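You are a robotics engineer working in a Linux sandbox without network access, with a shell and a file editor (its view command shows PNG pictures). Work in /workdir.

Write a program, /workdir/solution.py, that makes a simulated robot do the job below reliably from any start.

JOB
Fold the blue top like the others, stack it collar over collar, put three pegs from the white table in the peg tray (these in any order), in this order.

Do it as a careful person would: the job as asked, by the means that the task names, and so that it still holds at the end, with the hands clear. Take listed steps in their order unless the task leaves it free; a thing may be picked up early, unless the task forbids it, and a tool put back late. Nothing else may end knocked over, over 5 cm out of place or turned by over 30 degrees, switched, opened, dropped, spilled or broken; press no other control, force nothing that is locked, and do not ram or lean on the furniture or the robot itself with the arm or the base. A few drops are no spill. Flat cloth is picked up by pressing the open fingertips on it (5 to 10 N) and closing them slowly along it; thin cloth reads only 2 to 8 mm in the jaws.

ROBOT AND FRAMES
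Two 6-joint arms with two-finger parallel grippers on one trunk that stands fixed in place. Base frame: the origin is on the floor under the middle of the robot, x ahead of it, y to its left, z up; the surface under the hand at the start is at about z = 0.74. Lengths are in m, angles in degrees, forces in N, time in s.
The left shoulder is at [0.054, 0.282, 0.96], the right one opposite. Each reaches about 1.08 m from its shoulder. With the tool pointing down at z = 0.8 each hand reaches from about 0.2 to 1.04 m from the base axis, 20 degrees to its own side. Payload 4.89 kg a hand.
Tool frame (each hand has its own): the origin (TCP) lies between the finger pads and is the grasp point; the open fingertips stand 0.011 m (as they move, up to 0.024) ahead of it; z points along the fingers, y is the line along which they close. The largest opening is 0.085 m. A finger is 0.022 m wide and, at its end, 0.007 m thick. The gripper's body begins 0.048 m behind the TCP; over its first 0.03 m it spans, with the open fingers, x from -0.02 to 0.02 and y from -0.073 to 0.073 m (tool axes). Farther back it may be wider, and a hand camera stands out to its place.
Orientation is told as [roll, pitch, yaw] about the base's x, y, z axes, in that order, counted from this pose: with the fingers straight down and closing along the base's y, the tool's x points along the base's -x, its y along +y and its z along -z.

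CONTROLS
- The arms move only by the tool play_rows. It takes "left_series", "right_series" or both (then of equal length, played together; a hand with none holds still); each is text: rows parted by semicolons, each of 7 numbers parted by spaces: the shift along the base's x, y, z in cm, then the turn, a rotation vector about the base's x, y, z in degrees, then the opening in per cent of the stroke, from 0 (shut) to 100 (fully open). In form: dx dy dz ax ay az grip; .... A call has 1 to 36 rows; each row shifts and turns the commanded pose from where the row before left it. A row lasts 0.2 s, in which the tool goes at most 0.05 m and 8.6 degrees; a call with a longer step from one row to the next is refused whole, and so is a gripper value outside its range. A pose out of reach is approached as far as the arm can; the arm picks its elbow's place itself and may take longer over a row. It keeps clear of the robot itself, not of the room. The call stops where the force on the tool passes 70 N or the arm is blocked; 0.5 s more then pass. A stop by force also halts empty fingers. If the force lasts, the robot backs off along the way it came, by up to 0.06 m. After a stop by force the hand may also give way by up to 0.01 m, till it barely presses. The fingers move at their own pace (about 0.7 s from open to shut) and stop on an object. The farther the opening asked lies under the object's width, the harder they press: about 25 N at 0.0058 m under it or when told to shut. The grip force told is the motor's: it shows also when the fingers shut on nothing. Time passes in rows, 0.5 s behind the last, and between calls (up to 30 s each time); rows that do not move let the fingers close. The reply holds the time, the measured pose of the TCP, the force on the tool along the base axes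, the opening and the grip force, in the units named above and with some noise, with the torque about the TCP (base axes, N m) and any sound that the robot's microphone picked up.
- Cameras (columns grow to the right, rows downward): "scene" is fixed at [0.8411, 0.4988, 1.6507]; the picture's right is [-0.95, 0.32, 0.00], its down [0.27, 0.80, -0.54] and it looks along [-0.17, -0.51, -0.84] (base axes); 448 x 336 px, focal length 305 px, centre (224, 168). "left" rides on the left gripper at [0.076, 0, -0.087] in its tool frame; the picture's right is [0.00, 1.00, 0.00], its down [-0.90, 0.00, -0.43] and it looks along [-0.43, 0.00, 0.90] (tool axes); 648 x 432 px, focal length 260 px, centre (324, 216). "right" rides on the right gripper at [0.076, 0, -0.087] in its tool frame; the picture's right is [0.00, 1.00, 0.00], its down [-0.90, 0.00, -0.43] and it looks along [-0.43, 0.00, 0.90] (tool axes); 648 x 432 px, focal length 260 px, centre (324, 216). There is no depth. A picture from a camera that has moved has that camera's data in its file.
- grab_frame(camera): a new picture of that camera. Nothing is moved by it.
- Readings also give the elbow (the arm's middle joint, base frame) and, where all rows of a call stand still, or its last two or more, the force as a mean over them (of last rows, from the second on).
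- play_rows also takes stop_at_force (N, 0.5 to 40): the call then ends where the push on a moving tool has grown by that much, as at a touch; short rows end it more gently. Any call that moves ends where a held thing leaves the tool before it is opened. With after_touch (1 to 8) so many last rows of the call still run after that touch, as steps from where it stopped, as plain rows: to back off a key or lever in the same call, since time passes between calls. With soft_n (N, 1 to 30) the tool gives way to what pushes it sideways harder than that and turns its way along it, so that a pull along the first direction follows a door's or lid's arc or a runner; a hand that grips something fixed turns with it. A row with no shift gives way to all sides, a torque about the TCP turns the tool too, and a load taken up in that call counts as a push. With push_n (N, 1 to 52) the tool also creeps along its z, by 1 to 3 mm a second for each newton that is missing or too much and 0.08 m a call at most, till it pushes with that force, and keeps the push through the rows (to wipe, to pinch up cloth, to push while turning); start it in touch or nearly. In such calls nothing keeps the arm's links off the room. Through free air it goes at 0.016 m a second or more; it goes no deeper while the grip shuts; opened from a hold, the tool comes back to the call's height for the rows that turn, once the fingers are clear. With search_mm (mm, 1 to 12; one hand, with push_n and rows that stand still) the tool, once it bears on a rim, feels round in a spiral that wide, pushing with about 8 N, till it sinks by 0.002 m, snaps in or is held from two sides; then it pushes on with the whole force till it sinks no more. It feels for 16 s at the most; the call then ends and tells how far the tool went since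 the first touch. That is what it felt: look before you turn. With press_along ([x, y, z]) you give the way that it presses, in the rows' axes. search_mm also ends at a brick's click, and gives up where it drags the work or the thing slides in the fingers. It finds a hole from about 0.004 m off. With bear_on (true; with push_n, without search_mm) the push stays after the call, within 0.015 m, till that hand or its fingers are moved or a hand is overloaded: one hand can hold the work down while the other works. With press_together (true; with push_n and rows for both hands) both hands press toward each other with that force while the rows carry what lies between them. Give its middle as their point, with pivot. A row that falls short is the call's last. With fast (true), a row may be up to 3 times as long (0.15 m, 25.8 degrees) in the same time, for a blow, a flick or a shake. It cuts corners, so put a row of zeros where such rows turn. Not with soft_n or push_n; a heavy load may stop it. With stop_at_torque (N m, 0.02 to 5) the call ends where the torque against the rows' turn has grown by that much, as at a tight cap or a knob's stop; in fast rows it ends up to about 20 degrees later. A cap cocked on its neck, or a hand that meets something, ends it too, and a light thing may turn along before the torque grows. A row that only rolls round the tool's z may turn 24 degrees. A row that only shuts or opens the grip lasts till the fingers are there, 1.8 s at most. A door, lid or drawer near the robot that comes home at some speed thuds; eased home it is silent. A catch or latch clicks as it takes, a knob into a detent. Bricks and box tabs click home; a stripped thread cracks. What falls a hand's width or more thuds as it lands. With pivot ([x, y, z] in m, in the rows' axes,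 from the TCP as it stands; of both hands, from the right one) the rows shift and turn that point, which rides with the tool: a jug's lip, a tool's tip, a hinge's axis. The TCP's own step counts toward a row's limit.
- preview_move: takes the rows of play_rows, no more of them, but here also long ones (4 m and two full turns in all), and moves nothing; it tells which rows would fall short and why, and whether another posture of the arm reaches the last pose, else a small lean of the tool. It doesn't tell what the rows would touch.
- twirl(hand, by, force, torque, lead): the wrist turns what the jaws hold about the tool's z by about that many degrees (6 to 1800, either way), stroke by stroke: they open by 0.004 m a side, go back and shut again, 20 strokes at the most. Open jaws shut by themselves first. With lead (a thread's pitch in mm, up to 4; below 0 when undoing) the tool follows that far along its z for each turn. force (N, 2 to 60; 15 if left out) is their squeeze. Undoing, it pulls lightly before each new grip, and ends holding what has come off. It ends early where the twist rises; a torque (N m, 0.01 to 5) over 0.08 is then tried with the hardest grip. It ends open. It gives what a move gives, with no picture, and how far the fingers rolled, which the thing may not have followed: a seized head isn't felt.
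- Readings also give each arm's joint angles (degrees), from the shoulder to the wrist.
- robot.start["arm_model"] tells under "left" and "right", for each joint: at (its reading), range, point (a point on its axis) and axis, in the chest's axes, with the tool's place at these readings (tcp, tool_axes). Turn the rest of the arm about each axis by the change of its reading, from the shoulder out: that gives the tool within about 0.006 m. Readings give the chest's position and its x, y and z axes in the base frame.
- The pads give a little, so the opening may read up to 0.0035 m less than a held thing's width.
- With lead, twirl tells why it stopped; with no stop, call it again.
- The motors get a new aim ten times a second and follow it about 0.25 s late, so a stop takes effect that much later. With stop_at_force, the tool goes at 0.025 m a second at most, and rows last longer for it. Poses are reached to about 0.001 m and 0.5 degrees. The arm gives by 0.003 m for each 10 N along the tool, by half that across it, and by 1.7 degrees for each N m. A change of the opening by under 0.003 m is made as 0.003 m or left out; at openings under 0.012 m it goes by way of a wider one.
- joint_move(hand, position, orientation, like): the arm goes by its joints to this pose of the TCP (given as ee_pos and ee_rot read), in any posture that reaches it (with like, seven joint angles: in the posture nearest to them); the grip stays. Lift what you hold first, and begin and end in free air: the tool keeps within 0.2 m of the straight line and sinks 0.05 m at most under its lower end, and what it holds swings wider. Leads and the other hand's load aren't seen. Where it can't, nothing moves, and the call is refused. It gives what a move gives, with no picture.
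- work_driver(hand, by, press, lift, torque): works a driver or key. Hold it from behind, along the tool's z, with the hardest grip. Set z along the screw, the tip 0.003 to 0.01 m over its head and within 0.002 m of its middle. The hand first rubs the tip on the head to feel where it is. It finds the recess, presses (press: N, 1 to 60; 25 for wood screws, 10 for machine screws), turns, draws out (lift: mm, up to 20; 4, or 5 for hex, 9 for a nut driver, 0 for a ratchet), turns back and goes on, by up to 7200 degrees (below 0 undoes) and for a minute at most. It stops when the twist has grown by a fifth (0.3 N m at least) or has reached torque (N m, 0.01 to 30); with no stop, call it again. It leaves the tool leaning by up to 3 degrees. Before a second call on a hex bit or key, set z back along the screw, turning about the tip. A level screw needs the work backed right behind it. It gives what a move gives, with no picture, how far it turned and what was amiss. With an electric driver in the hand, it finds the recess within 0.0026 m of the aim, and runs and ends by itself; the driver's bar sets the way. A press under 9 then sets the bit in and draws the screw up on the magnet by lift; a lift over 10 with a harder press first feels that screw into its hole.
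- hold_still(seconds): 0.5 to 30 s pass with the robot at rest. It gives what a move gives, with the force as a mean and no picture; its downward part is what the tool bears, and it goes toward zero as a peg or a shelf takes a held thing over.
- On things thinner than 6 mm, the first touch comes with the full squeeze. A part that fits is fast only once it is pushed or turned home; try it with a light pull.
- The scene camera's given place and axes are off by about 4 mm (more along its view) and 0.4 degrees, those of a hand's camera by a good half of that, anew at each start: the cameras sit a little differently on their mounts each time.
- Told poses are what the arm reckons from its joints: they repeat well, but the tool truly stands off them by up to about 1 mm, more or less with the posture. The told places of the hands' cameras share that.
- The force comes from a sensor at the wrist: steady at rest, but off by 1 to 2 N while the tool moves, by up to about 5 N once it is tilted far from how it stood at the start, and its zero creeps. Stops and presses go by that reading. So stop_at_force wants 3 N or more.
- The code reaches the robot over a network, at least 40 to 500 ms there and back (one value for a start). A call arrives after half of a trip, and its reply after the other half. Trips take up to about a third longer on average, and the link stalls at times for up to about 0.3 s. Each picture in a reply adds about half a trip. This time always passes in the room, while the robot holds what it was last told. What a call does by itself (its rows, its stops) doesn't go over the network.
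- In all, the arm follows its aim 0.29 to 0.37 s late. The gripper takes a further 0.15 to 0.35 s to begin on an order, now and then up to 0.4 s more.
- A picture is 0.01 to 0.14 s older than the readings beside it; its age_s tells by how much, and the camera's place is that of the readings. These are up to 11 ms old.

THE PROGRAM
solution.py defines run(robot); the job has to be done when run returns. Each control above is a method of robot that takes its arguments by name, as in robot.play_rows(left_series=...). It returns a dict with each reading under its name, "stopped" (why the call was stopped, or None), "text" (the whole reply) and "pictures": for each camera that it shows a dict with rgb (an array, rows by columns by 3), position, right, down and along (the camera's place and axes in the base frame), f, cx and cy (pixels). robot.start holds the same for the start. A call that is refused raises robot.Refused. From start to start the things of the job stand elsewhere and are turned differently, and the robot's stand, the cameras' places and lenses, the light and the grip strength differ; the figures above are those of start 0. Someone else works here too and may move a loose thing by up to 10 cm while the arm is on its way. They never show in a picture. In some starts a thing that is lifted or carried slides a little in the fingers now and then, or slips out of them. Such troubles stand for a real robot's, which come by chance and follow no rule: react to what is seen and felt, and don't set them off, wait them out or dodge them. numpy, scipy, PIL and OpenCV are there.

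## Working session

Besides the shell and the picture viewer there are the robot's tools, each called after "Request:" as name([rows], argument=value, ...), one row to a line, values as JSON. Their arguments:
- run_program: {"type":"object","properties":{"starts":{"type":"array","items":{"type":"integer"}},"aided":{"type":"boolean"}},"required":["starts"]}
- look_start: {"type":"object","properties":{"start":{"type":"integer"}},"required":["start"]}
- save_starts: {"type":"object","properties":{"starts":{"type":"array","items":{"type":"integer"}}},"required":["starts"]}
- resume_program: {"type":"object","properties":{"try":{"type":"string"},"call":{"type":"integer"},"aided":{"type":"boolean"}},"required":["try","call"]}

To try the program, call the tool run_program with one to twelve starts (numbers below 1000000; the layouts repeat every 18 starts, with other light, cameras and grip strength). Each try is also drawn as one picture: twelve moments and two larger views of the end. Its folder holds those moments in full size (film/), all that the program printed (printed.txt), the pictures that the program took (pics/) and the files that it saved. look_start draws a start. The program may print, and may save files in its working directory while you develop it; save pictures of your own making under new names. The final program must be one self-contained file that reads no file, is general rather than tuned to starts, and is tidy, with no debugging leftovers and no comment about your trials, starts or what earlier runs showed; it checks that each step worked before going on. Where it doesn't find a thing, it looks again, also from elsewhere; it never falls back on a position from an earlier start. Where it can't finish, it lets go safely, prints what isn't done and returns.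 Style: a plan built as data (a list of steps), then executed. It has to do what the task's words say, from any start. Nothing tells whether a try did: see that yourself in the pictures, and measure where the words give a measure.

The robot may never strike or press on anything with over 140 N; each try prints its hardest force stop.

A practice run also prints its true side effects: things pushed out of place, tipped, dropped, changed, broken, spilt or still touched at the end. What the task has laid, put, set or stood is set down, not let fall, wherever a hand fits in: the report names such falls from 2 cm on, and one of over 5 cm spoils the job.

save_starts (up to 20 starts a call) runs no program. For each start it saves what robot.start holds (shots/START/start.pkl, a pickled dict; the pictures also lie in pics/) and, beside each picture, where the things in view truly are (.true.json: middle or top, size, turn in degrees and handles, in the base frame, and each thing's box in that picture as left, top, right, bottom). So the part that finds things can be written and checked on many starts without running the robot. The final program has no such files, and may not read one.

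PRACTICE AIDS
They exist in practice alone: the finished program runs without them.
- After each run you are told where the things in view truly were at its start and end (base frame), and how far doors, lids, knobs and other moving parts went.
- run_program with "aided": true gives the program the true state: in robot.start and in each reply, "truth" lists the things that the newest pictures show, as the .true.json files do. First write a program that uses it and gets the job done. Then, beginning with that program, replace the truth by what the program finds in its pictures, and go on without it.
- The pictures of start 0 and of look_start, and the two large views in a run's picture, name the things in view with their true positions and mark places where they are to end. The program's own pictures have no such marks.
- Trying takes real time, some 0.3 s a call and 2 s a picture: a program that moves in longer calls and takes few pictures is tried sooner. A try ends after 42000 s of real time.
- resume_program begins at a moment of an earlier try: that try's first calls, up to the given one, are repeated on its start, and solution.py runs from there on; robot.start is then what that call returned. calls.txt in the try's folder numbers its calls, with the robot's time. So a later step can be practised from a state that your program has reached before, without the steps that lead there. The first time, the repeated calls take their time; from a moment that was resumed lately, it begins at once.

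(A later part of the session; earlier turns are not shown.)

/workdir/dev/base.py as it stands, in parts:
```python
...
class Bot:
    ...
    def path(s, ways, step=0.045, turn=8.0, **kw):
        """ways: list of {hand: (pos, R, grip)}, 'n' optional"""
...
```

```bash
cd /workdir; grep -n "def " src/d_job.py | head -100; sed -n '/def loose_pegs/,/def fill_tray/p' src/d_job.py
```

```text
21:    def __init__(self, frame, ground):
29:    def __init__(self, frame, size, rim, hand, find):
33:    def move_to(self, frame):
36:    def see(self, pictures):
44:def abreast(frame, a, z, apart, yaws=None, lean=None):
49:def together(*stages):
53:def release(hand, xy, z, way, gap=0.018):
59:def release_on_pile(hand, xy, z, way):
68:    def __init__(self, robot):
72:    def go(self, ways, **options):
77:    def holds(self, hand):
81:    def carry(self, ways, hands=None):
88:    def rise(self, hand):
91:    def aside(self, hand, y):
97:    def peer(self, hand, point, z, also=None):
105:    def look_for(self, hand, point, z, see):
113:    def overlook(self, frame, a, apart=0.38, first=None):
123:    def cloth(self, pictures, z=TABLE + 0.005):
129:    def make_way(self, hand, *points):
134:    def pinch(self, spots, opening=0.036, level=TABLE):
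160:    def stretch(self, apart):
169:    def slide(self, box, goal):
191:    def let_go(self, over):
216:    def __init__(self, robot):
226:    def recover(self):
233:    def survey(self):
256:    def share_out_table(self):
274:    def loose_pegs(self, pictures):
281:    def scan_for_pegs(self, wanted):
294:    def take_peg(self, peg, destination):
312:    def finger_room(self, peg, pegs):
318:    def set_peg_down(self, hand, xy, yaw, z):
326:    def park_pegs(self):
350:    def make_room(self):
352:        def clear_of_top():
363:    def put_back(self):
373:    def fill_tray(self):
393:    def withdraw(self):
398:    def lane(self):
402:    def out_of_basket(self):
417:    def see_top(self):
428:    def clear_of_things(self, points):
432:    def take_cuffs(self):
454:    def take_anywhere(self):
473:    def trail_ends(self, hand):
478:    def trail(self, hand):
485:    def take_corner(self):
511:    def take_opposite_corner(self):
536:    def lay_by_diagonal(self):
555:    def take_sleeves(self):
568:    def lay_by_sleeves(self):
581:    def lay_by_hem(self):
607:    def outline(self):
612:    def overhang(self):
616:    def side_at(self, hand, at):
621:    def fold_in(self, hand, held, line):
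635:    def wide_places(self, at, reach):
645:    def fold_sides(self, spots, line):
661:    def side_spot(self, hand, a):
668:    def fold_hems(self):
674:    def fold_sleeves(self):
682:    def tuck_sides(self):
692:    def draw_onto_table(self):
709:    def take_end(self, frame, rim, end, grips, opening):
719:    def with_end(self, hand, frame, a, b, z, turn=0):
723:    def fold_in_half(self):
747:    def inspect(self, place, ground, slack=0.0):
749:        def see(pictures):
757:    def check_fold(self):
762:    def see_pile(self):
765:    def stack(self):
774:    def carry_onto_pile(self):
794:    def pull_onto_pile(self):
808:    def stack_edges(self):
826:    def tug(self, edge, way, length):
835:    def square_up(self):
891:def attempt(job, step):
904:def run(robot):
    def loose_pegs(self, pictures):
        """The pegs that are not in the tray, each with the height of what it lies on."""
        from_pile, top = self.pile.outside(GRID, PILE_SIZE), PILE_TOP + 0.02 * self.stacked
        on_table = footprint(self.table, TABLE_SIZE - 0.02) & ~footprint(self.tray, TRAY_SIZE + 0.01) & (from_pile > 0.015)
        return ([Peg(peg, TABLE) for peg in find_pegs(pictures, TABLE, on_table)]
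                + [Peg(peg, top) for peg in find_pegs(pictures, top, from_pile < -0.022, least=0.7)])

    def scan_for_pegs(self, wanted):
        """Looks over the table, from further places while fewer loose pegs than wanted show."""
        pictures = []
        for shift, apart in ((0.05, 0.6), (0.4, 0.45), (-0.15, 0.45)):
            y = min(self.pile.origin[1] + shift, self.end - 0.45)
            pictures += self.overlook(Frame((np.clip(self.edge + 0.2, 0.48, 0.75), max(y, -0.3)), 0), 0, apart)
            self.tray.see(pictures)
            pegs = [p for p in self.loose_pegs(pictures) if all(np.linalg.norm(p.origin - place) > 0.03 for place in self.no_pegs)]
            if len(pegs) >= wanted:
                return pegs
        self.no_pegs.clear()
        return pegs

    def take_peg(self, peg, destination):
        """Picks up the peg with the hand that reaches both it and the destination best. Returns that hand."""
        hand = min(HANDS, key=lambda h: max(0.86, *distance(h, [peg.origin, destination])) + 0.001 * SIDE[h])
        pegs = self.loose_pegs([self.peer(hand, peg.origin, peg.ground + 0.19, destination)])
        if not pegs:
            self.no_pegs.append(peg.origin)
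            raise Failed('the peg is no longer where it was')
        peg = min(pegs, key=lambda p: np.linalg.norm(p.origin - peg.origin) + 0.1 * (self.finger_room(p, pegs) < 0.002))
        opening = 0.045 if self.finger_room(peg, pegs) > 0.012 else 0.034
        self.go({hand: [To(peg.origin, peg.ground + 0.06, jaw_yaw(peg.v, heading(hand, peg.origin)), jaws=opening), To(z=peg.ground + 0.028)]})
        self.arms.move({hand: [To(z=peg.ground + 0.0045)]}, stop_at_force=8)
        if self.arms.z(hand) < peg.ground + 0.012:
            self.go({hand: [To(z=self.arms.z(hand) + 0.0005, jaws=0.008, rows=4)]})
        if not 0.012 < self.arms.width(hand) < 0.03:
            self.go({hand: [To(jaws=opening, rows=2), To(z=0.9)]})
            raise Failed('the fingers missed the peg')
        return hand

    def finger_room(self, peg, pegs):
        """How far the narrowly opened fingers stay from the things round a peg."""
        fingers = peg.at(*rectangle((0.022, 0.048)).T)
        things = [(self.tray, TRAY_SIZE), (self.pile, PILE_SIZE)] + [(p, PEG_SIZE) for p in pegs if p is not peg]
        return min(thing.outside(fingers, size).min() for thing, size in things)

    def set_peg_down(self, hand, xy, yaw, z):
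        width = self.arms.width(hand)
        self.go({hand: [To(xy, max(self.arms.z(hand), 0.83), yaw), To(z=z + 0.022)]})
        if self.arms.width(hand) < 0.012:
            raise Failed('the peg slipped out of the fingers')
        self.arms.move({hand: [To(z=z)]}, stop_at_force=4)
        self.go({hand: [To(jaws=width + 0.006, z=self.arms.z(hand) + 0.0001, rows=3), To(z=0.86)]})

    def park_pegs(self):
        """Moves the pegs that lie where the top is to be folded; they go into the tray only after the stacking."""
        for _ in range(6):
            pegs = self.scan_for_pegs(PEGS)
            corners = self.tray.at(*rectangle(TRAY_SIZE).T)
            tray = swept(corners, corners + (0 if self.tray_spot is None else self.tray_spot - self.tray.origin))
            free = clearance(self.busy if self.tray_spot is None else self.busy | tray)
            in_the_way = [p for p in pegs if sample(free, p.at(np.array([-0.038, 0, 0.038]), 0)).min() < 0.03]
            if not in_the_way:
                return None
            for peg in in_the_way:
                taken = self.busy | tray
                for neighbour in pegs:
                    taken = taken | footprint(neighbour, PEG_SIZE)
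                spot = nearest_cell((clearance(taken) > 0.075) & footprint(self.table, TABLE_SIZE - 0.11)
                                    & (distance('right', GRID) < 0.86) & (GRID[..., 0] > 0.36), (peg.origin + self.tray.origin) / 2)
                if spot is None:
                    raise Failed('there is no room to put a peg aside')
                hand = self.take_peg(peg, spot)
                self.carry({hand: [To(z=0.83)]})
                self.set_peg_down(hand, spot, self.arms.yaw(hand), TABLE + 0.0055)
                peg.origin = spot
        raise Failed('pegs stay in the way')

    def make_room(self):
        """Slides the basket, and the tray if need be, out of the way."""
        def clear_of_top():
            needed = max(self.line.origin[1] + 0.28, self.place.at(*WHOLE.T)[:, 1].max() + 0.02)
            if self.basket.at(*rectangle(BASKET_SIZE - 0.02).T)[:, 1].min() > needed:
                return Frame(self.basket.origin, self.basket.turn)
            y = np.clip(needed + BASKET_SIZE[1] / 2, self.basket.origin[1], self.end - BASKET_SIZE[1] / 2 + 0.01)
            return Frame((self.basket.origin[0], y), 0)

        if self.tray_spot is not None:
            self.slide(self.tray, lambda: Frame(self.tray_spot, self.tray.turn))
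        self.slide(self.basket, clear_of_top)

    def put_back(self):
        for box in (self.basket, self.tray):
            if box.home:
                way = swept(*(frame.at(*rectangle(box.size).T) for frame in (box, box.home)))
                if not (self.stacked or self.in_basket) and (way & self.see_top().mask).any():
                    return 'the top lies in the way'
                self.slide(box, lambda: box.home)
                box.home = None
        return None

    def fill_tray(self):
```

```bash
cd /workdir; cat runs/023_start400/calls.txt | cut -c1-170 | head -130; ls runs/023_start400; cat dev/pg.py
```

```text
1 2.6 s play_rows
2 2.9 s grab_frame
3 3.5 s grab_frame
4 6.8 s play_rows
5 7.1 s grab_frame
6 7.6 s grab_frame
7 12.7 s play_rows
8 13.1 s grab_frame
9 16.9 s play_rows
10 17.2 s grab_frame
11 17.6 s grab_frame
12 23.3 s play_rows
13 23.7 s grab_frame
14 26.9 s play_rows
15 28.8 s play_rows
16 31.6 s play_rows
17 32.9 s play_rows
18 34.8 s play_rows
19 36.7 s play_rows
20 38.8 s play_rows
21 41.2 s play_rows
22 42.9 s play_rows
23 47.1 s play_rows
24 47.4 s grab_frame
25 47.9 s grab_frame
26 53.6 s play_rows
27 54.0 s grab_frame
28 56.8 s play_rows
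29 58.6 s play_rows
30 61.4 s play_rows
31 62.7 s play_rows
32 64.6 s play_rows
33 66.4 s play_rows
34 68.5 s play_rows
35 71.2 s play_rows
36 72.9 s play_rows
37 76.5 s play_rows
38 76.8 s grab_frame
39 77.2 s grab_frame
40 82.0 s play_rows
41 82.3 s grab_frame
42 85.2 s play_rows
43 87.1 s play_rows
44 90.1 s play_rows
45 91.5 s play_rows
46 93.5 s play_rows
47 95.4 s play_rows
48 98.5 s play_rows
49 101.5 s play_rows
50 103.2 s play_rows
51 106.8 s play_rows
52 107.2 s grab_frame
53 107.7 s grab_frame
54 113.7 s play_rows
55 114.0 s grab_frame
56 118.4 s play_rows
57 120.3 s play_rows
58 122.2 s play_rows
59 125.0 s play_rows
60 126.9 s play_rows
61 130.3 s play_rows
62 130.6 s grab_frame
63 131.1 s grab_frame
64 136.2 s play_rows
65 136.6 s grab_frame
66 140.1 s play_rows
67 142.1 s play_rows
68 144.8 s play_rows
69 146.1 s play_rows
70 149.3 s play_rows
71 151.1 s play_rows
72 153.2 s play_rows
73 156.0 s play_rows
74 157.8 s play_rows
75 161.2 s play_rows
76 161.5 s grab_frame
77 162.0 s grab_frame
78 167.6 s play_rows
79 167.9 s grab_frame
80 172.2 s play_rows
81 174.1 s play_rows
82 176.3 s play_rows
83 177.6 s play_rows
84 179.9 s play_rows
85 181.7 s play_rows
86 183.9 s play_rows
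87 187.3 s play_rows
88 189.1 s play_rows
89 192.4 s play_rows
90 192.8 s grab_frame
91 193.3 s grab_frame
92 198.2 s play_rows
93 198.5 s grab_frame
94 200.8 s play_rows
95 202.7 s play_rows
96 205.5 s play_rows
97 207.8 s play_rows
98 208.1 s grab_frame
99 210.1 s play_rows
100 212.6 s play_rows
101 214.4 s play_rows
102 216.5 s play_rows
103 219.1 s play_rows
104 219.4 s grab_frame
105 221.8 s play_rows
106 223.7 s play_rows
107 226.4 s play_rows
108 228.8 s play_rows
109 229.1 s grab_frame
110 231.1 s play_rows
111 233.7 s play_rows
112 235.6 s play_rows
113 237.7 s play_rows
114 239.8 s play_rows
115 240.2 s grab_frame
116 244.0 s play_rows
117 245.9 s play_rows
118 248.0 s play_rows
119 250.8 s play_rows
120 252.6 s play_rows
121 254.9 s play_rows
122 255.3 s grab_frame
123 255.8 s grab_frame
124 260.8 s play_rows
125 261.2 s grab_frame
126 264.4 s play_rows
127 267.1 s play_rows
128 267.4 s grab_frame
129 267.9 s grab_frame
130 272.6 s play_rows
calls.txt
film
film.png
pics
printed.txt
solution.py
import sys; sys.path.insert(0,'/workdir/dev'); sys.path.insert(0,'/workdir')
from pv import *
import solution as S
A=lambda f:{k:(np.array(v) if k in('position','right','down','along') else v) for k,v in load(f).items()}
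P={n:f for n,t,f in pics('022_start383')}
J=S.Job.__new__(S.Job); J.stacked=True; J.table=S.Frame(np.array([.55,.84])+S.TABLE_SIZE*[.5,-.5],0); J.tray=S.Frame((.752,-.551),62); J.pile=S.find_pile([A(P[114])],True); print(J.pile.origin,J.pile.turn)
for ns in((133,134),(144,145),(147,),(159,),(166,167),(169,),(176,177),(195,196)):
    print(ns,[(p.origin.round(3).tolist(),round(p.turn),p.ground) for p in J.loose_pegs([A(P[n]) for n in ns])])
rgb,_=S.top_view(A(P[167]),0.751)
for name,pt in(('red',(0.95,-0.335)),('red',(0.9,-0.34)),('peg',(0.615,-0.279)),('peg',(0.74,-0.271)),('yellow',(0.85,-0.28))):
    v=[float(S.sample(rgb[...,i],np.array([pt]))[0]) for i in range(3)]; print('   ',name,np.round(v,2),round(float(S.excess(v[0],v[1])),2),round(float(S.excess(v[0],v[2])),2),round(float(S.excess(v[1],v[2])),2))
```

```bash
cd /workdir; ls runs/023_start400/pics | grep png | tr '\n' ' '; cat dev/pv.py; sed -n '/def survey/,/def loose_pegs/p' src/d_job.py; sed -n '/def fill_tray/,/def withdraw/p' src/d_job.py; sed -n '/^PLAN/,$p' src/d_job.py; sed -n '/^def find_pegs/,/^def [a-z_]*(/p' src/b_vision.py
```

```text
000_left.png 000_right.png 000_scene.png 002_left.png 003_right.png 006_left.png 007_right.png 010_right.png 012_left.png 013_right.png 016_right.png 031_left.png 032_right.png 035_right.png 050_left.png 051_right.png 054_right.png 068_left.png 070_right.png 073_right.png 082_left.png 083_right.png 086_right.png 099_left.png 101_right.png 103_right.png 117_left.png 118_right.png 120_right.png 126_right.png 133_right.png 139_right.png 146_right.png 154_left.png 155_right.png 157_right.png 161_left.png 162_right.png 164_right.png 172_left.png 173_right.png 175_right.png 183_left.png 184_right.png 187_right.png 195_left.png 196_right.png 198_right.png """pv.py run first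 last cols res [x0,x1,y0,y1]: top views of the pictures of a plain run -> /tmp/a.png"""
import sys,glob,json; sys.path.insert(0,'/workdir/dev'); sys.path.insert(0,'/workdir')
from tops import *
def pics(run):
    T={int(l.split()[0]):float(l.split()[1]) for l in open(f'runs/{run}/calls.txt') if l.split() and l.split()[0].isdigit()}
    out=[]
    for f in sorted(glob.glob(f'runs/{run}/pics/*.json')):
        n=int(f.split('/')[-1][:3])
        if n and 'true' not in f: out.append((n,T.get(n,0),f[:-5]))
    return out
def top(f,box,res,z=0.745):
    p=load(f); t=ortho(p,*box,res,z).astype('f4'); t=t*200/np.percentile(p['rgb'].reshape(-1,3),75,axis=0)
    return np.ascontiguousarray(np.clip(t,0,255).astype('u1'))
if __name__=='__main__':
    run,a,b,cols,res=sys.argv[1],float(sys.argv[2]),float(sys.argv[3]),int(sys.argv[4]),float(sys.argv[5]); box=tuple(map(float,sys.argv[6].split(',')))
    P=[p for p in pics(run) if a<=p[1]<=b]; ts=[]; i=0
    while i<len(P):
        n,t,f=P[i]; im=top(f,box,res); tag=f'{t:.0f} {f.split("_")[-1][0]}'
        if i+1<len(P) and P[i+1][0]==n+1:
            y=(load(f)['position'][1]+load(P[i+1][2])['position'][1])/2; w=int(np.clip((box[3]-y)/res,0,im.shape[1]))
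            im[:,w:]=top(P[i+1][2],box,res)[:,w:]; i+=1; tag+='r'
        i+=1
        for x in np.arange(np.ceil(box[0]*10)/10, box[1], 0.1):
            for y in np.arange(np.ceil(box[2]*10)/10, box[3], 0.1): cv2.circle(im,(int((box[3]-y)/res),int((box[1]-x)/res)),1,(255,0,0),-1)
        cv2.putText(im,tag,(3,12),0,0.45,(255,0,0),1); ts.append(im)
    grid(ts,cols,'/tmp/a.png')
    def survey(self):
        pictures = []
        for left, right, z, yaw in SURVEY_POSES:
            self.go({'left': [To(left, z, -yaw, (0, 0), STROKE)], 'right': [To(right, z, yaw, (0, 0), STROKE)]})
            pictures += [self.arms.picture(h) for h in HANDS]
            if len(pictures) < 4:
                continue
            heap = Shape(pictures, blue, TABLE + 0.04)
            if heap.area < 0.01:
                continue
            self.edge, self.end = find_table(pictures, heap.points.mean(0) - np.outer([0, 0.6], Y))
            self.table, self.arms.wall = Frame([self.edge, self.end] + TABLE_SIZE * [0.5, -0.5], 0), self.edge + WALL
            within = footprint(self.table, TABLE_SIZE + 0.04)
            self.pile, tray = find_pile(pictures, within, rough=True), find_tray(pictures, within, rough=True)
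            if self.pile and tray:
                self.tray = Box(tray, TRAY_SIZE, TRAY_RIM, 'right', lambda seen: find_tray(seen, within))
                self.basket = Box(Frame(heap.points.mean(0), 0), BASKET_SIZE, BASKET_RIM, 'left', lambda seen: find_basket(seen, self.basket.origin))
                self.see_pile()
                if not self.tray.see(pictures):
                    self.look_for('right', tray.origin, 1.0, self.tray.see)
                return self.share_out_table()
        raise Failed('the top, the pile or the tray is not to be seen')

    def share_out_table(self):
        """Chooses where to spread and fold the top, and a place for the tray if it stands in the way."""
        pile, tray = footprint(self.pile, PILE_SIZE + 0.015), footprint(self.tray, TRAY_SIZE)
        folded = rectangle(PILE_SIZE).T
        for tray_stays in (True, False):
            taken = pile | tray if tray_stays else pile
            self.place, self.line = folding_place(self.edge, self.pile, taken), spreading_place(self.edge, taken)
            lane = swept(self.pile.at(*folded), self.pile.at(*folded) + 0.2 * self.pile.v, self.place.at(folded[0] + 0.33, folded[1]))
            self.busy = (pile | lane | cells_of(self.place.at(*WHOLE.T)) | cells_of(self.line.at(WHOLE[:, 0] - 0.1, WHOLE[:, 1]))
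                         | (GRID[..., 1] > self.line.origin[1] - 0.2))
            if not (lane & tray).any():
                break
        if not tray_stays:
            from_pile = clearance(pile)
            passable = np.all([sample(from_pile, self.tray.origin + (GRID - self.tray.origin) * t) > 0.075 for t in np.arange(0.3, 1, 0.1)], axis=0)
            self.tray_spot = nearest_cell((clearance(self.busy) > 0.08) & footprint(self.table, TABLE_SIZE - 0.12) & passable
                                          & (distance('right', GRID) < 0.92), self.tray.origin)

    def loose_pegs(self, pictures):
    def fill_tray(self):
        slots = np.array([0.026, -0.026, 0.0])
        for _ in range(2 * PEGS):
            pegs = self.scan_for_pegs(PEGS - self.pegs_in)
            if not pegs:
                return None if self.pegs_in >= PEGS else 'only %d pegs were found' % self.pegs_in
            for peg in sorted(pegs, key=lambda p: np.linalg.norm(p.origin - self.tray.origin)):
                hand = self.take_peg(peg, self.tray.origin)
                self.carry({hand: [To(z=0.83), To(self.tray.origin, 0.95, heading(hand, self.tray.origin))]})
                picture = self.arms.picture(hand)
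                self.tray.see([picture])
                level, _ = colour_map([picture], orange, TABLE + 0.015)
                filled = [(sample(level, self.tray.at(*np.mgrid[s - 0.01:s + 0.011:CELL, -0.03:0.03:CELL])) > 0.4).mean() for s in slots]
                slot = np.argmin(np.maximum(filled, 0.15))
                self.go({hand: [To(z=0.83)]})
                self.set_peg_down(hand, self.tray.at(slots[slot], 0), jaw_yaw(self.tray.u, self.arms.yaw(hand)),
                                  TABLE + (0.011 if slots[slot] else 0.017))
                self.pegs_in += 1
        raise Failed('pegs stay outside the tray')

    def withdraw(self):
PLAN = [
    Step('find the things on the table', Job.survey, tries=3),
    Step('put pegs that are in the way aside', Job.park_pegs, tries=6),
    Step('slide the basket out of the way', Job.make_room, tries=3),
    Step('take the top by its cuffs if they show', Job.take_cuffs, tries=2),
    Step('take the top by a corner', Job.take_corner, tries=3, back_to=Job.take_cuffs),
    Step('take the opposite corner', Job.take_opposite_corner, back_to=Job.take_cuffs),
    Step('take both sleeves', Job.take_sleeves, back_to=Job.take_cuffs),
    Step('lay the top face down', Job.lay_by_sleeves, back_to=Job.take_cuffs),
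    Step('lay the top out flat', Job.lay_by_hem, back_to=Job.take_cuffs),
    Step('fold the sides in', Job.fold_hems, tries=3, back_to=Job.take_cuffs),
    Step('fold the sleeves in', Job.fold_sleeves, tries=3, back_to=Job.take_cuffs),
    Step('tuck in the bulges', Job.tuck_sides, tries=2, back_to=Job.take_cuffs),
    Step('draw the shoulders onto the table', Job.draw_onto_table, tries=2),
    Step('fold the top in half', Job.fold_in_half, tries=2, back_to=Job.take_cuffs),
    Step('check that it is folded like the others', Job.check_fold, back_to=Job.take_cuffs),
    Step('stack it on the pile', Job.stack, tries=2, back_to=Job.take_cuffs),
    Step('square it up with the pile', Job.square_up, back_to=Job.take_cuffs),
    Step('put the basket back', Job.put_back, tries=3, tidying=True),
    Step('put the pegs in the tray', Job.fill_tray, tries=6, tidying=True),
    Step('take the hands away', Job.withdraw, tries=2, tidying=True),
]

# Until when (s) the top is begun anew: to better a poor result, and after a failure.
TIME_TO_IMPROVE, TIME_TO_RECOVER = 620, 760


def attempt(job, step):
    """Carries out a step, again if need be. Returns what is wrong at the end, if anything, and whether that bars going on."""
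    for _ in range(step.tries):
        try:
            complaint, failed = step.action(job), False
        except Failed as failure:
            complaint, failed = str(failure), True
            job.recover()
        if not complaint:
            break
    return complaint, failed


def run(robot):
    job = Job(robot)
    actions = [step.action for step in PLAN]
    open_points, index, given_up = {}, 0, False
    while index < len(PLAN):
        step = PLAN[index]
        index += 1
        if given_up and not (step.tidying and job.line):
            open_points[step.name] = 'not begun'
            continue
        complaint, failed = attempt(job, step)
        open_points[step.name] = complaint
        if complaint and step.back_to and job.arms.reading['t'] < (TIME_TO_RECOVER if failed else TIME_TO_IMPROVE):
            print('Beginning the top anew: %s.' % complaint)
            index = actions.index(step.back_to)
        else:
            given_up = given_up or failed
    for name, complaint in open_points.items():
        if complaint:
            print('Not done: %s (%s)' % (name, complaint))
def find_pegs(pictures, ground, within, least=0.35):
    """Frames of the pegs that lie within the given cells, u along their length."""
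    level, _ = colour_map(pictures, orange, ground + 0.011)
    mask = (level > least) & within
    labels, count = ndimage.label(cv2.dilate(mask.astype('u1'), np.ones((5, 5))))
    pegs = []
    for label in range(1, count + 1):
        points = GRID[mask & (labels == label)].astype(float)
        peg = as_peg(points, 0.008)
        pegs += [peg] if peg else touching_pegs(points)
    return pegs
```

```bash
cd /workdir; python3 - <<'E'
from PIL import Image, ImageDraw
import glob,os
fs=sorted(glob.glob('runs/023_start400/pics/*.png'))
want=['016','035','054','073','086','103','157','164','175']
sel=[f for f in fs if os.path.basename(f)[:3] in want]
W=Image.new('RGB',(648*3,432*3))
for i,f in enumerate(sel[:9]):
    im=Image.open(f).convert('RGB'); ImageDraw.Draw(im).text((5,5),os.path.basename(f),fill=(255,0,0)); W.paste(im,(648*(i%3),432*(i//3)))
W.save('/tmp/a.png')
E
```

```text
(no output)
```

View /tmp/a.png

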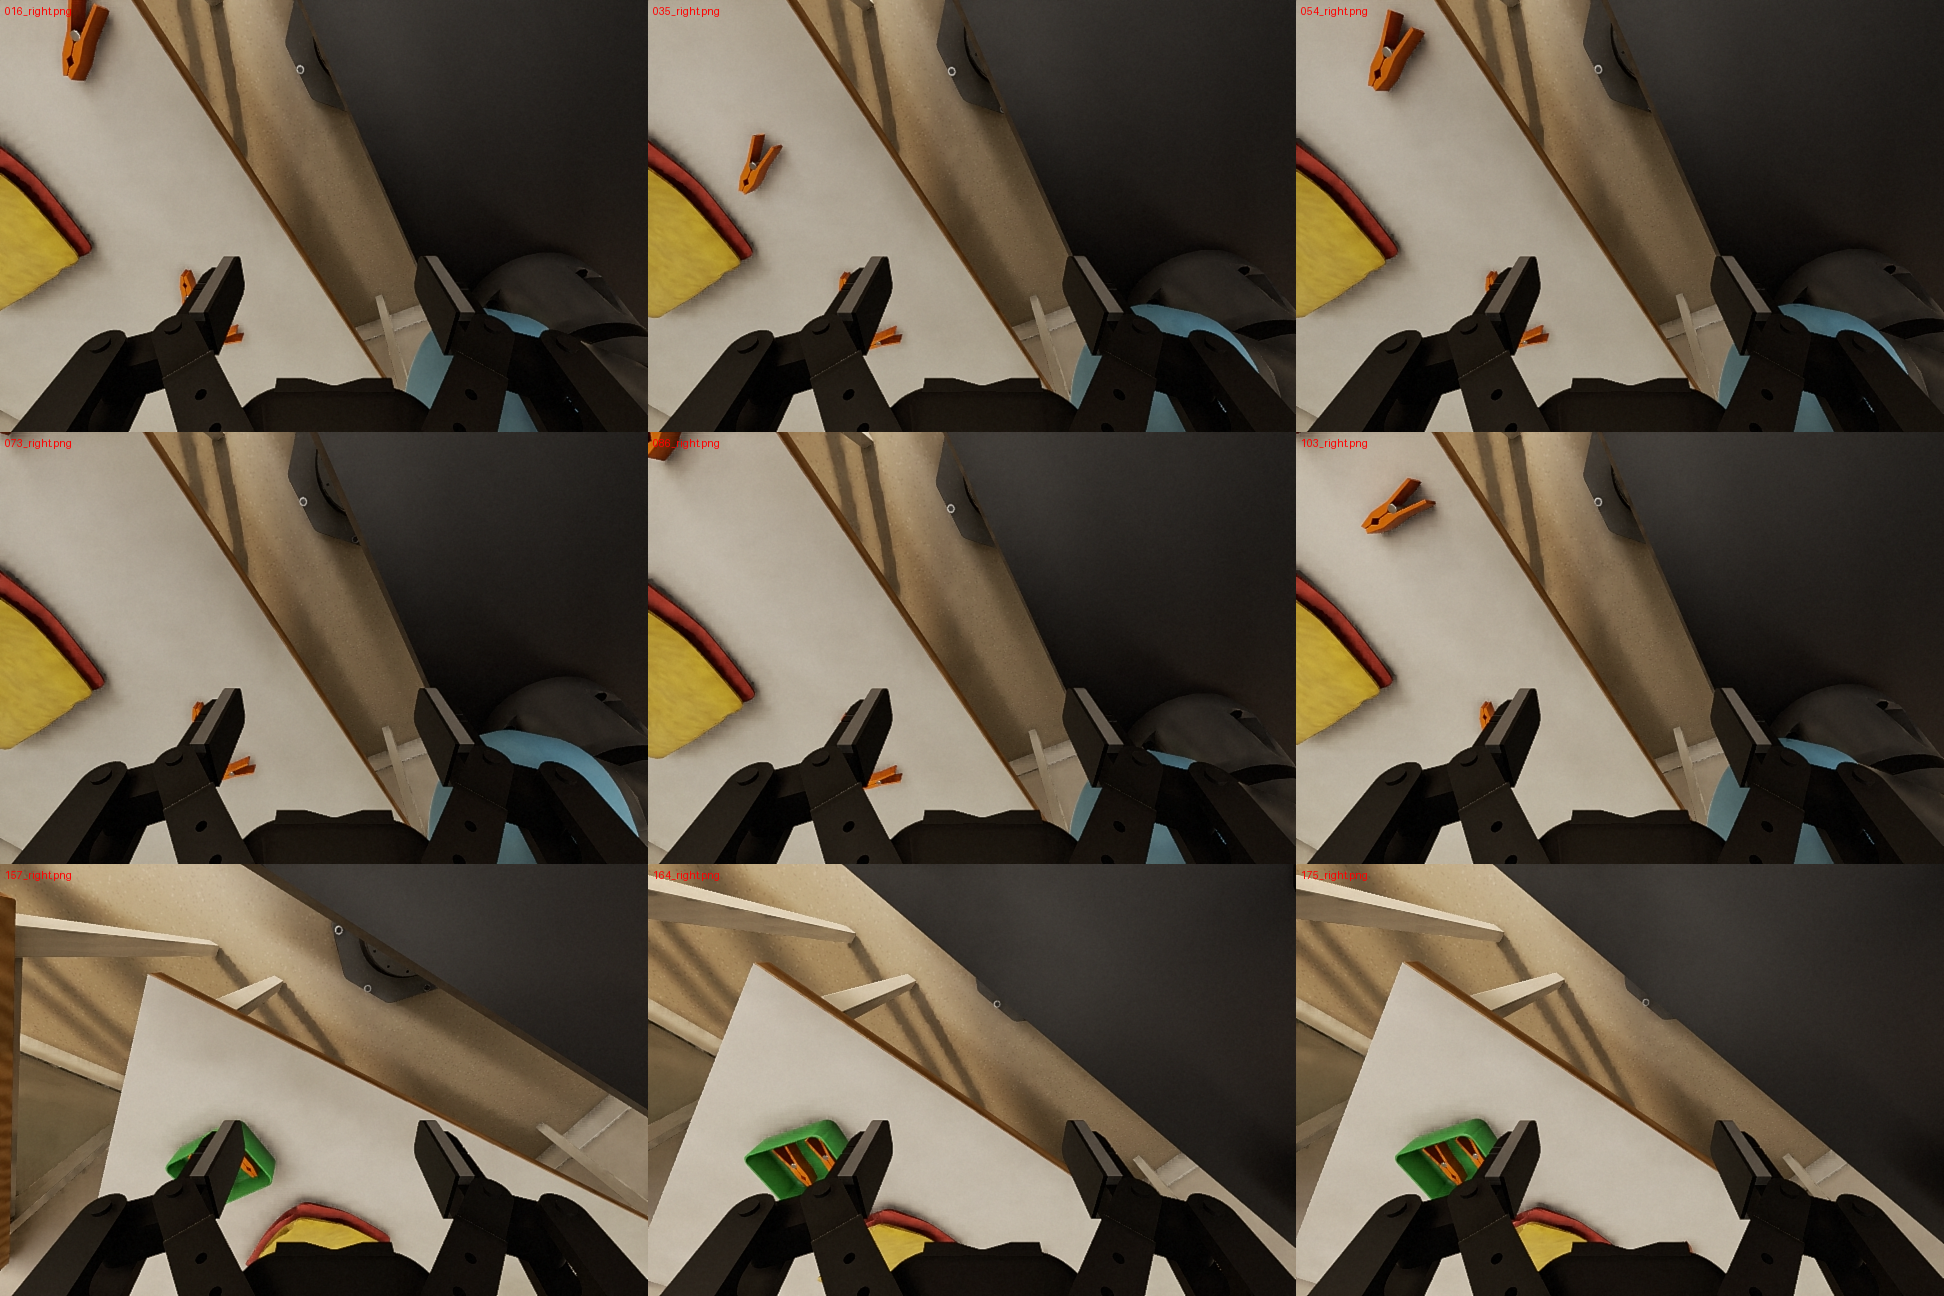

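```bash
cd /workdir; sed -n 1,232p src/d_job.py
```

```text
# ---------------------------------------------------------------- handling

class Failed(Exception):
    """A step could not be carried through."""


@dataclass
class Spot:
    """A place to pinch on the edge of the cloth."""
    edge: object
    inward: object
    yaw: float              # of the two yaws that fit, the one nearer to this is taken
    lean: object = (0, 0)


class Peg(Frame):
    """A peg and the height of what it lies on."""

    def __init__(self, frame, ground):
        super().__init__(frame.origin, frame.turn)
        self.ground = ground


class Box(Frame):
    """The basket or the tray; once it has been slid away, home is where it belongs."""

    def __init__(self, frame, size, rim, hand, find):
        super().__init__(frame.origin, frame.turn)
        self.size, self.rim, self.hand, self.find, self.home = size, rim, hand, find, None

    def move_to(self, frame):
        super().__init__(frame.origin, frame.turn)

    def see(self, pictures):
        """Takes its place from the pictures. Returns whether it shows in them."""
        frame = self.find(pictures)
        if frame:
            self.move_to(frame)
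        return frame is not None


def abreast(frame, a, z, apart, yaws=None, lean=None):
    """Waypoints for both hands, side by side across the frame's first axis."""
    return {h: To(pulled_in(h, frame.at(a, SIDE[h] * apart / 2), z, -frame.u), z, yaws and yaws[h], lean) for h in HANDS}


def together(*stages):
    return {h: [stage[h] for stage in stages] for h in stages[0]}


def release(hand, xy, z, way, gap=0.018):
    """Waypoints that open the jaws a little and comb the held edge flat along way."""
    end = pulled_in(hand, xy + way * 0.04, z + 0.004, -direction(heading(hand, xy)))
    return [To(xy + way * 0.002, z, jaws=gap, rows=2), To(xy + way * 0.005, rows=2), To(end, z + 0.004, rows=3), To(z=z + 0.07)]


def release_on_pile(hand, xy, z, way):
    """The same on the pile; a leaning hand keeps higher, or its lower finger would drag the top along."""
    lean = lean_to_reach(hand, [*xy + way * 0.04, z])
    return release(hand, xy, z + 0.03 * math.sin(math.radians(abs(lean @ way))), way, 0.035)


class Worker:
    """Looking, pinching and carrying at the table."""

    def __init__(self, robot):
        self.arms = Arms(robot)
        self.edge, self.end = 0.2, 0.65     # near edge and left end of the table: the tightest until they are seen

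    def go(self, ways, **options):
        stopped = self.arms.move(ways, **options)
        if stopped:
            raise Failed(stopped)

    def holds(self, hand):
        asked = self.arms.aim[hand][6]
        return asked < 0.012 and self.arms.width(hand) > 1.2 * asked + 0.0008

    def carry(self, ways, hands=None):
        """Moves and makes sure that the hands still hold what they held."""
        self.go(ways)
        for hand in hands or ways:
            if not self.holds(hand):
                raise Failed('the %s hand lost its hold' % hand)

    def rise(self, hand):
        return To(z=max(self.arms.z(hand), 0.9))

    def aside(self, hand, y):
        """Waypoint for an idle hand while the other one works as far across as y."""
        side = SIDE[hand]
        y = min(side * max(side * y + 0.42, 0.3), self.end - 0.15)
        return To([np.clip(self.arms.xy(hand)[0], 0.48, 0.7), y], 1.08, -45 * side, (0, 0), STROKE)

    def peer(self, hand, point, z, also=None):
        """Picture from above point (or as near to it as the upright hand gets), the other hand out of the way."""
        xy = upright_at(hand, [point[0], min(point[1], self.end - 0.15)], z)
        across = min([point[1], (point if also is None else also)[1]], key=lambda y: SIDE[hand] * y)
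        self.go({hand: [self.rise(hand), To(xy, z, heading(hand, xy), (0, 0), STROKE)],
                 other(hand): [self.rise(other(hand)), self.aside(other(hand), across)]})
        return self.arms.picture(hand)

    def look_for(self, hand, point, z, see):
        """What see(pictures) makes out from above point; it looks again from other places if that is nothing."""
        for shift, up in (((0, 0), 0), ((0, 0.1), 0.1), ((-0.05, -0.1), 0.1), ((0.1, 0), 0.15)):
            found = see([self.peer(hand, point + shift, z + up)])
            if found:
                return found
        raise Failed('it is not to be seen near (%.2f, %.2f)' % tuple(point))

    def overlook(self, frame, a, apart=0.38, first=None):
        """Pictures from both hands, on either side of a point of the frame's axis."""
        over = abreast(frame, a, 1.13, apart, {h: frame.turn - 90 * SIDE[h] for h in HANDS}, (0, 0))
        ways = {h: list((first or {}).get(h, [self.rise(h)])) for h in HANDS}
        for h in HANDS:
            over[h].jaws = STROKE
            ways[h] += [To()] * (max(map(len, ways.values())) - len(ways[h]))
        self.go({h: ways[h] + [over[h]] for h in HANDS})
        return [self.arms.picture(h) for h in HANDS]

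    def cloth(self, pictures, z=TABLE + 0.005):
        top = Shape(pictures, blue, z, GRID[..., 0] > self.edge - 0.12)
        if top.area < 0.008:
            raise Failed('the blue top is not in view')
        return top

    def make_way(self, hand, *points):
        """Brings the hand over the first of the points, and the other hand clear of them all."""
        across = min((p[1] for p in points), key=lambda y: SIDE[hand] * y)
        self.go({other(hand): [self.rise(other(hand)), self.aside(other(hand), across)], hand: [self.rise(hand), To(points[0], 0.95)]})

    def pinch(self, spots, opening=0.036, level=TABLE):
        """Presses the open fingertips on the cloth's edge and shuts them along it. Returns the points now held."""
        held, nearest = {}, self.edge + 0.012 if level == TABLE else 0
        for attempt in range(3):
            press, shut = {}, {}
            for hand, spot in spots.items():
                inward = unit(spot.inward)
                farthest = max(spot.edge + np.outer([opening / 2 - 0.016, opening - 0.008], inward), key=lambda p: distance(hand, p))
                line, lean = flat_grip(hand, farthest, level + 0.005, inward, np.asarray(spot.lean, float))
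                middle = spot.edge + inward * (max(0.012, (opening / 2 - 0.008) * (line @ inward)) + 0.006 * attempt)
                middle[0] = max(middle[0], nearest + abs(line[0]) * opening / 2)
                held[hand] = middle + line * opening / 2 * (1 if line @ inward > 0.5 else 0.5)
                lead = unit(lean) * 0.008 if np.linalg.norm(lean) > 5.7 else 0
                low, z = touching(level - 0.0003 - 0.0007 * attempt, opening, lean), touching(level + 0.0001 - 0.0007 * attempt, 0, lean)
                press[hand] = [To(middle + lead, low + 0.07, jaw_yaw(line, spot.yaw), lean, opening), To(z=low + 0.012, rigid=True),
                               *(To(z=low + above, rigid=True) for above in (0.004, 0.001, 0))]
                shut[hand] = [To(held[hand] + lead, z + 0.0002, jaws=0, rows=5, rigid=True),
                              To(z=z + 0.0017, rows=3, rigid=True), To(z=z + 0.014, rows=2, rigid=True)]
            if self.arms.move({h: press[h] + shut[h] for h in spots}):
                level += 0.001
                self.go({h: [To(z=self.arms.z(h) + 0.003, jaws=opening, rows=3), To(z=level + 0.07)] for h in spots})
            spots = {h: spot for h, spot in spots.items() if not self.holds(h)}
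            if not spots:
                return held
        raise Failed('the cloth does not come up in the fingers')

    def stretch(self, apart):
        """Draws the hands apart until they are that far apart or the cloth between them is taut. Returns their distance."""
        left, right = self.arms.xy('left'), self.arms.xy('right')
        if np.linalg.norm(left - right) > apart - 0.012:
            return apart
        ends = {h: (left + right) / 2 + unit(left - right) * SIDE[h] * apart / 2 for h in HANDS}
        taut = self.arms.move({h: [To(ends[h])] for h in HANDS}, stop_at_force=4)
        return np.linalg.norm(self.arms.xy('left') - self.arms.xy('right')) - 0.008 if taut else apart

    def slide(self, box, goal):
        """Slides an open box by one of its walls to goal(), which is asked for once the box has been looked at."""
        hand, target = box.hand, None
        for _ in range(4):
            self.look_for(hand, box.origin, box.rim + 1.3 * box.size[1], box.see)
            target = target or goal()
            turn = wrap(target.turn - box.turn, 180)
            if np.linalg.norm(box.origin - target.origin) < 0.02 and abs(turn) < 8:
                return
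            wall = (0.004 - box.size[1] / 2) * np.sign(box.v[1])
            yaw = jaw_yaw(box.v, heading(hand, box.origin))
            self.go({hand: [To(box.at(0, wall), box.rim + 0.06, yaw, jaws=0.05), To(z=box.rim - 0.005)]})
            self.go({hand: [To(z=box.rim - 0.02)]}, stop_at_force=5)
            self.go({hand: [To(z=box.rim - 0.0199, jaws=0, rows=4)]})
            way = []
            if self.holds(hand):
                box.home = box.home or Frame(box.origin, box.turn)
                box.move_to(Frame(target.origin, box.turn + turn))
                way = [To(box.at(0, wall), box.rim - 0.019, yaw + turn, step=0.025)]
            self.go({hand: way + [To(z=box.rim - 0.0189, jaws=0.03, rows=3), To(z=box.rim + 0.1)]})
        raise Failed('the thing does not slide to its place')

    def let_go(self, over):
        """Sets down whatever the hands hold, opens them and lifts them clear."""
        arms = self.arms
        holding = [h for h in HANDS if self.holds(h)]
        if holding:
            places = np.array([arms.xy(h) for h in holding])
            if max(arms.z(h) for h in holding) > 0.86:
                shift = over - places.mean(0)
                arms.move({h: [self.rise(h), To(arms.xy(h) + shift, 0.83, lean=(0, 0))] if h in holding
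                           else [self.rise(h), self.aside(h, over[1])] for h in HANDS})
            arms.move({h: [To(z=TABLE + 0.008)] for h in holding}, stop_at_force=4)
        arms.move({h: [To(jaws=max(arms.aim[h][6], 0.04), rows=3), To(z=max(arms.z(h), 0.95), lean=(0, 0))] for h in HANDS})


# ---------------------------------------------------------------- the steps

HEM_LINE, SLEEVE_LINE = 0.089, 0.088    # the side folds, from the top's middle
WIDEST = 0.21                           # that the top may be once its sides are in
SURVEY_POSES = [((0.42, 0.42), (0.42, -0.25), 1.25, 0), ((0.58, 0.42), (0.58, -0.3), 1.15, 90),
                ((0.55, 0.35), (0.55, -0.15), 1.15, -60), ((0.6, 0.2), (0.6, -0.55), 1.15, 0)]


class Job(Worker):
    """Each step raises Failed where it cannot go on, and returns a complaint where its result is not good."""

    def __init__(self, robot):
        super().__init__(robot)
        self.table = self.pile = self.tray = self.basket = None
        self.line = self.place = self.busy = self.tray_spot = None
        self.top = self.frame = self.bundle = None
        self.in_basket, self.stacked = True, False
        self.by_cuff = ()       # the hands that took their cuff straight off the table
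        self.no_pegs = []       # places at which a closer look showed no peg
        self.grabs = self.tangles = self.pegs_in = 0

    def recover(self):
        """Empties the hands after a failure and forgets how the top lay."""
        self.let_go(self.line.at(0.2, 0) if self.line else np.array([0.6, 0.0]))
        self.top, self.by_cuff = None, ()

    # -- the table
```

```bash
cd /workdir; cat src/a_arms.py; for n in 010_right 013_right 016_right 157_right; do cat runs/023_start400/pics/$n.json | tr -d ' \n'; echo; done
```

```text
"""Folds the blue top, stacks it on the pile and puts three pegs in the tray.

The top is shaken out by letting it hang from one corner after another, laid face down, folded
(sides, sleeves, in half) and carried onto the pile. The hands' cameras check each stage, and a
poor result is taken up again. PLAN, at the end, lists the steps.
"""
import math
from dataclasses import dataclass

import cv2
import numpy as np
from scipy import ndimage
from scipy.optimize import minimize
from scipy.spatial.transform import Rotation

HANDS = ('left', 'right')
SIDE = {'left': 1.0, 'right': -1.0}
TABLE = 0.74            # height of the table top
TABLE_SIZE = np.array([0.72, 1.5])
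WALL = 0.74             # from the table's near edge to the wall behind it
BASKET_SIZE, BASKET_RIM = np.array([0.34, 0.27]), TABLE + 0.055
TRAY_SIZE, TRAY_RIM = np.array([0.12, 0.10]), TABLE + 0.04
PILE_SIZE, PILE_TOP = np.array([0.244, 0.215]), TABLE + 0.041
FOLDED_SIZE = np.array([0.228, 0.202])  # of one top on the pile
PEGS, PEG_SIZE = 3, np.array([0.076, 0.022])
STROKE = 0.085          # largest opening of the jaws
TIP = 0.024             # shut fingertips ahead of the TCP
LEAST_SPAN, EASY_SPAN, FULL_SPAN = 0.17, 0.8, 0.811   # shoulder to wrist; the stretched arm makes 0.817
DOWN = np.diag([-1.0, 1.0, -1.0])
X, Y = np.array([1.0, 0.0]), np.array([0.0, 1.0])


def unit(v):
    v = np.asarray(v, float)
    return v / np.linalg.norm(v)


def angle(v):
    return math.degrees(math.atan2(v[1], v[0]))


def direction(degrees):
    return np.array([math.cos(math.radians(degrees)), math.sin(math.radians(degrees))])


def normal(v):
    """v turned a quarter turn anticlockwise."""
    return np.array([-v[1], v[0]])


def wrap(degrees, period=360):
    return (degrees + period / 2) % period - period / 2


def other(hand):
    return 'right' if hand == 'left' else 'left'


def rotation(yaw, lean):
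    """Tool axes for a yaw and a lean (the level way the fingers point, times degrees)."""
    swing = Rotation.from_rotvec([lean[1], -lean[0], 0], degrees=True)
    return (swing * Rotation.from_euler('z', yaw, degrees=True)).as_matrix() @ DOWN


def heading(hand, p):
    """Way of the arm's plane when its wrist stands over p."""
    d = np.array([p[0] - 0.06, p[1] - 0.42 * SIDE[hand]])
    return angle(d) + SIDE[hand] * math.degrees(math.asin(min(1.0, 0.134 / np.linalg.norm(d))))


def span(hand, tip, lean):
    """Shoulder-to-wrist distance that a fingertip place and lean need."""
    z = rotation(0, lean)[:, 2]
    wrist = np.asarray(tip) - (0.242 + TIP) * z
    ahead = direction(heading(hand, wrist))
    joint = wrist - 0.1 * unit(np.cross(z, np.append(normal(ahead), 0)))
    return math.hypot((joint[:2] - [0.06, 0.42 * SIDE[hand]]) @ ahead, joint[2] - 0.96)


def most_lean(z):
    """Largest lean that keeps the camera and the wrist off the table with the fingertips at height z."""
    return np.interp(z - TABLE, [0.0, 0.02, 0.15], [36, 42, 70])


def lean_to_reach(hand, tip, lean=(0, 0), way=None):
    """The given lean, changed along way (by default outward) until the arm is neither too stretched nor too bent at tip."""
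    way = direction(heading(hand, tip)) if way is None else way
    lean = np.asarray(lean, float)
    while span(hand, tip, lean) > EASY_SPAN and np.linalg.norm(lean + way) <= most_lean(tip[2]):
        lean = lean + way
    while span(hand, tip, lean) < LEAST_SPAN and np.linalg.norm(lean - way) <= most_lean(tip[2]):
        lean = lean - way
    return lean


def reaches(hand, xy, z):
    return span(hand, [*xy, z], direction(heading(hand, xy)) * most_lean(z)) < FULL_SPAN


def pulled_in(hand, xy, z, way):
    """xy, moved along way as far as it takes to bring it within reach."""
    return next((xy + way * s for s in np.arange(0, 0.4, 0.005) if reaches(hand, xy + way * s, z)), xy)


def upright_at(hand, xy, z):
    """xy, moved back towards the shoulder until the hand can stand upright there."""
    xy, back = np.asarray(xy, float), direction(heading(hand, xy))
    while span(hand, [*xy, z], (0, 0)) > EASY_SPAN:
        xy = xy - 0.01 * back
    return xy


def distance(hand, points):
    """Level distance from the arm's first axis."""
    return np.linalg.norm(np.asarray(points) - [0.06, 0.42 * SIDE[hand]], axis=-1)


def flat_grip(hand, xy, z, across, lean):
    """Line of the jaws (as near to across as reach allows) and a lean that keeps both fingertips level."""
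    options = []
    for turn in range(-90, 91, 10):
        line = direction(angle(across) + turn)
        way = normal(line) * np.sign(normal(line) @ direction(heading(hand, xy)))
        tilt = lean_to_reach(hand, [*xy, z], way * (way @ lean), way)
        needed = span(hand, [*xy, z], tilt)
        short = max(0.0, needed - EASY_SPAN, LEAST_SPAN - needed)
        options.append((3000 * short + abs(turn) + np.linalg.norm(tilt - lean), line, tilt))
    return min(options, key=lambda option: option[0])[1:]


def touching(level, opening, lean):
    """Height of the waypoint at which the fingertips, so far open, just touch a surface."""
    lead = 0.011 + 0.93 * (math.sqrt(0.0571 ** 2 - (opening / 2 - 0.005) ** 2) - 0.043)
    tilt = math.radians(np.linalg.norm(lean))
    return level + 0.011 * math.sin(tilt) - (TIP - lead) * math.cos(tilt)


def jaw_yaw(across, near):
    """Of the two yaws that close the jaws along across, the one nearer to near."""
    return near + wrap(angle(across) - 90 - near, 180)


@dataclass
class To:
    """A waypoint of the shut fingertips; what is left out stays as it was."""
    xy: object = None
    z: float = None
    yaw: float = None
    lean: object = None     # the hand leans farther outward where reach or the wall calls for it
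    jaws: float = None
    rows: int = 1
    step: float = 0.047
    rigid: bool = False     # no lean is added


class Arms:
    """Turns waypoints into rows and keeps the newest readings."""

    def __init__(self, robot):
        self.robot = robot
        self.reading = dict(robot.start)
        self.aim = {h: self.measured(h, self.width(h)) for h in HANDS}
        self.lean = {h: (0.0, 0.0) for h in HANDS}
        self.wall = math.inf    # x of the wall behind the table, once the table is found

    def width(self, hand):
        return self.reading[hand + '_grip_width']

    def xy(self, hand):
        return self.aim[hand][:2].copy()

    def z(self, hand):
        return self.aim[hand][2]

    def yaw(self, hand):
        return self.aim[hand][3]

    def measured(self, hand, jaws):
        """Pose from the readings: fingertips x, y, z, yaw, lean x, lean y, opening."""
        turn = Rotation.from_euler('xyz', self.reading[hand + '_ee_rot'], degrees=True).as_matrix()
        z = -turn[:, 2]
        tip = np.array(self.reading[hand + '_ee_pos']) + TIP * z
        lean = z[:2] / max(np.linalg.norm(z[:2]), 1e-9) * math.degrees(math.acos(np.clip(-z[2], -1, 1)))
        spin = (rotation(0, lean) @ DOWN).T @ turn
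        ahead = heading(hand, tip)
        return np.array([*tip, ahead + wrap(angle(spin[:, 0]) - ahead), *lean, jaws])

    def resolve(self, hand, before, to):
        pose = before.copy()
        for index, value in ((slice(0, 2), to.xy), (2, to.z), (3, to.yaw), (6, to.jaws)):
            if value is not None:
                pose[index] = value
        if to.lean is not None:
            self.lean[hand] = to.lean
        pose[4:6] = self.lean[hand] if to.rigid else lean_to_reach(hand, pose[:3], self.lean[hand])
        along, across = direction(pose[3])
        room = self.wall - 0.012 - max(0.047, 0.073 * abs(across) + 0.02 * abs(along), -0.105 * along)
        if pose[0] > room and not to.rigid:
            pose[4] = max(pose[4], min(25, math.degrees((pose[0] - room) / 0.07)))
        pose[0] = min(pose[0], room + 0.07 * math.radians(max(pose[4], 0)))
        return pose

    @staticmethod
    def row(a, b):
        ra, rb = rotation(a[3], a[4:6]), rotation(b[3], b[4:6])
        shift = b[:3] - a[:3] - TIP * (rb[:, 2] - ra[:, 2])
        turn = Rotation.from_matrix(rb @ ra.T).as_rotvec(degrees=True)
        return np.array([*shift * 100, *turn, np.clip(b[6] / STROKE * 100, 0, 100)])

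    def move(self, ways, **options):
        """Plays {hand: [To, ...]}, the hands in step. Returns why it stopped early, or None."""
        poses = {h: [self.aim[h]] for h in ways}
        for i in range(max(map(len, ways.values()))):
            tos = {h: w[i] if i < len(w) else To() for h, w in ways.items()}
            ends = {h: (poses[h][-1], self.resolve(h, poses[h][-1], tos[h])) for h in ways}
            count = max(t.rows for t in tos.values())
            for h, (a, b) in ends.items():
                parts = np.linspace(a, b, 7)
                rows = np.array([self.row(p, q) for p, q in zip(parts, parts[1:])]) * 6
                count = max(count, math.ceil(np.linalg.norm(rows[:, :3], axis=1).max() / 100 / tos[h].step),
                            math.ceil(np.linalg.norm(rows[:, 3:6], axis=1).max() / 8.3))
            for h, (a, b) in ends.items():
                poses[h] += list(np.linspace(a, b, count + 1)[1:])
        total = len(next(iter(poses.values()))) - 1
        for first in range(0, total, 36):
            parts = {h: p[first:first + 37] for h, p in poses.items()}
            series = {h + '_series': '; '.join(' '.join('%.4f' % v for v in self.row(a, b)) for a, b in zip(p, p[1:]))
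                      for h, p in parts.items()}
            try:
                reply = self.robot.play_rows(**series, **options)
            except self.robot.Refused as refusal:
                return str(refusal)
            self.reading.update(reply)
            stopped = reply['stopped']
            for h, p in parts.items():
                now = self.measured(h, p[-1][6])
                off = self.row(now, p[-1])
                astray = max(np.linalg.norm(off[:3]) / 1.2, np.linalg.norm(off[3:6]) / 4)     # under 1 when it follows well
                self.aim[h] = now if reply['stopped'] or astray > 1 else p[-1]
                if astray > 1.5 and not stopped:
                    stopped = 'the %s hand fell short' % h
            if stopped:
                return stopped
        return None

    def picture(self, camera):
        reply = self.robot.grab_frame(camera=camera)
        self.reading.update(reply)
        return dict(reply['pictures'][camera], jaws_open=self.width(camera) > 0.075)
{"position":[0.5757,-0.0055,1.1908],"right":[-0.455,0.8905,0.0022],"down":[0.8038,0.4096,0.4313],"along":[0.3832,0.198,-0.9022],"f":260.1,"cx":324.0,"cy":216.0,"age_s":0.12}
{"position":[0.4789,-0.2932,1.2404],"right":[-1.0,0.0045,-0.0026],"down":[0.003,0.9033,0.4289],"along":[0.0043,0.4289,-0.9033],"f":260.1,"cx":324.0,"cy":216.0,"age_s":0.106}
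{"position":[0.1762,0.0972,1.04],"right":[-0.8886,0.4586,0.0024],"down":[0.4143,0.8006,0.4329],"along":[0.1966,0.3857,-0.9014],"f":260.1,"cx":324.0,"cy":216.0,"age_s":0.099}
{"position":[0.1975,-0.1942,1.0402],"right":[-0.4685,0.8834,0.0056],"down":[0.797,0.4199,0.4342],"along":[0.3812,0.2079,-0.9008],"f":260.1,"cx":324.0,"cy":216.0,"age_s":0.111}
```

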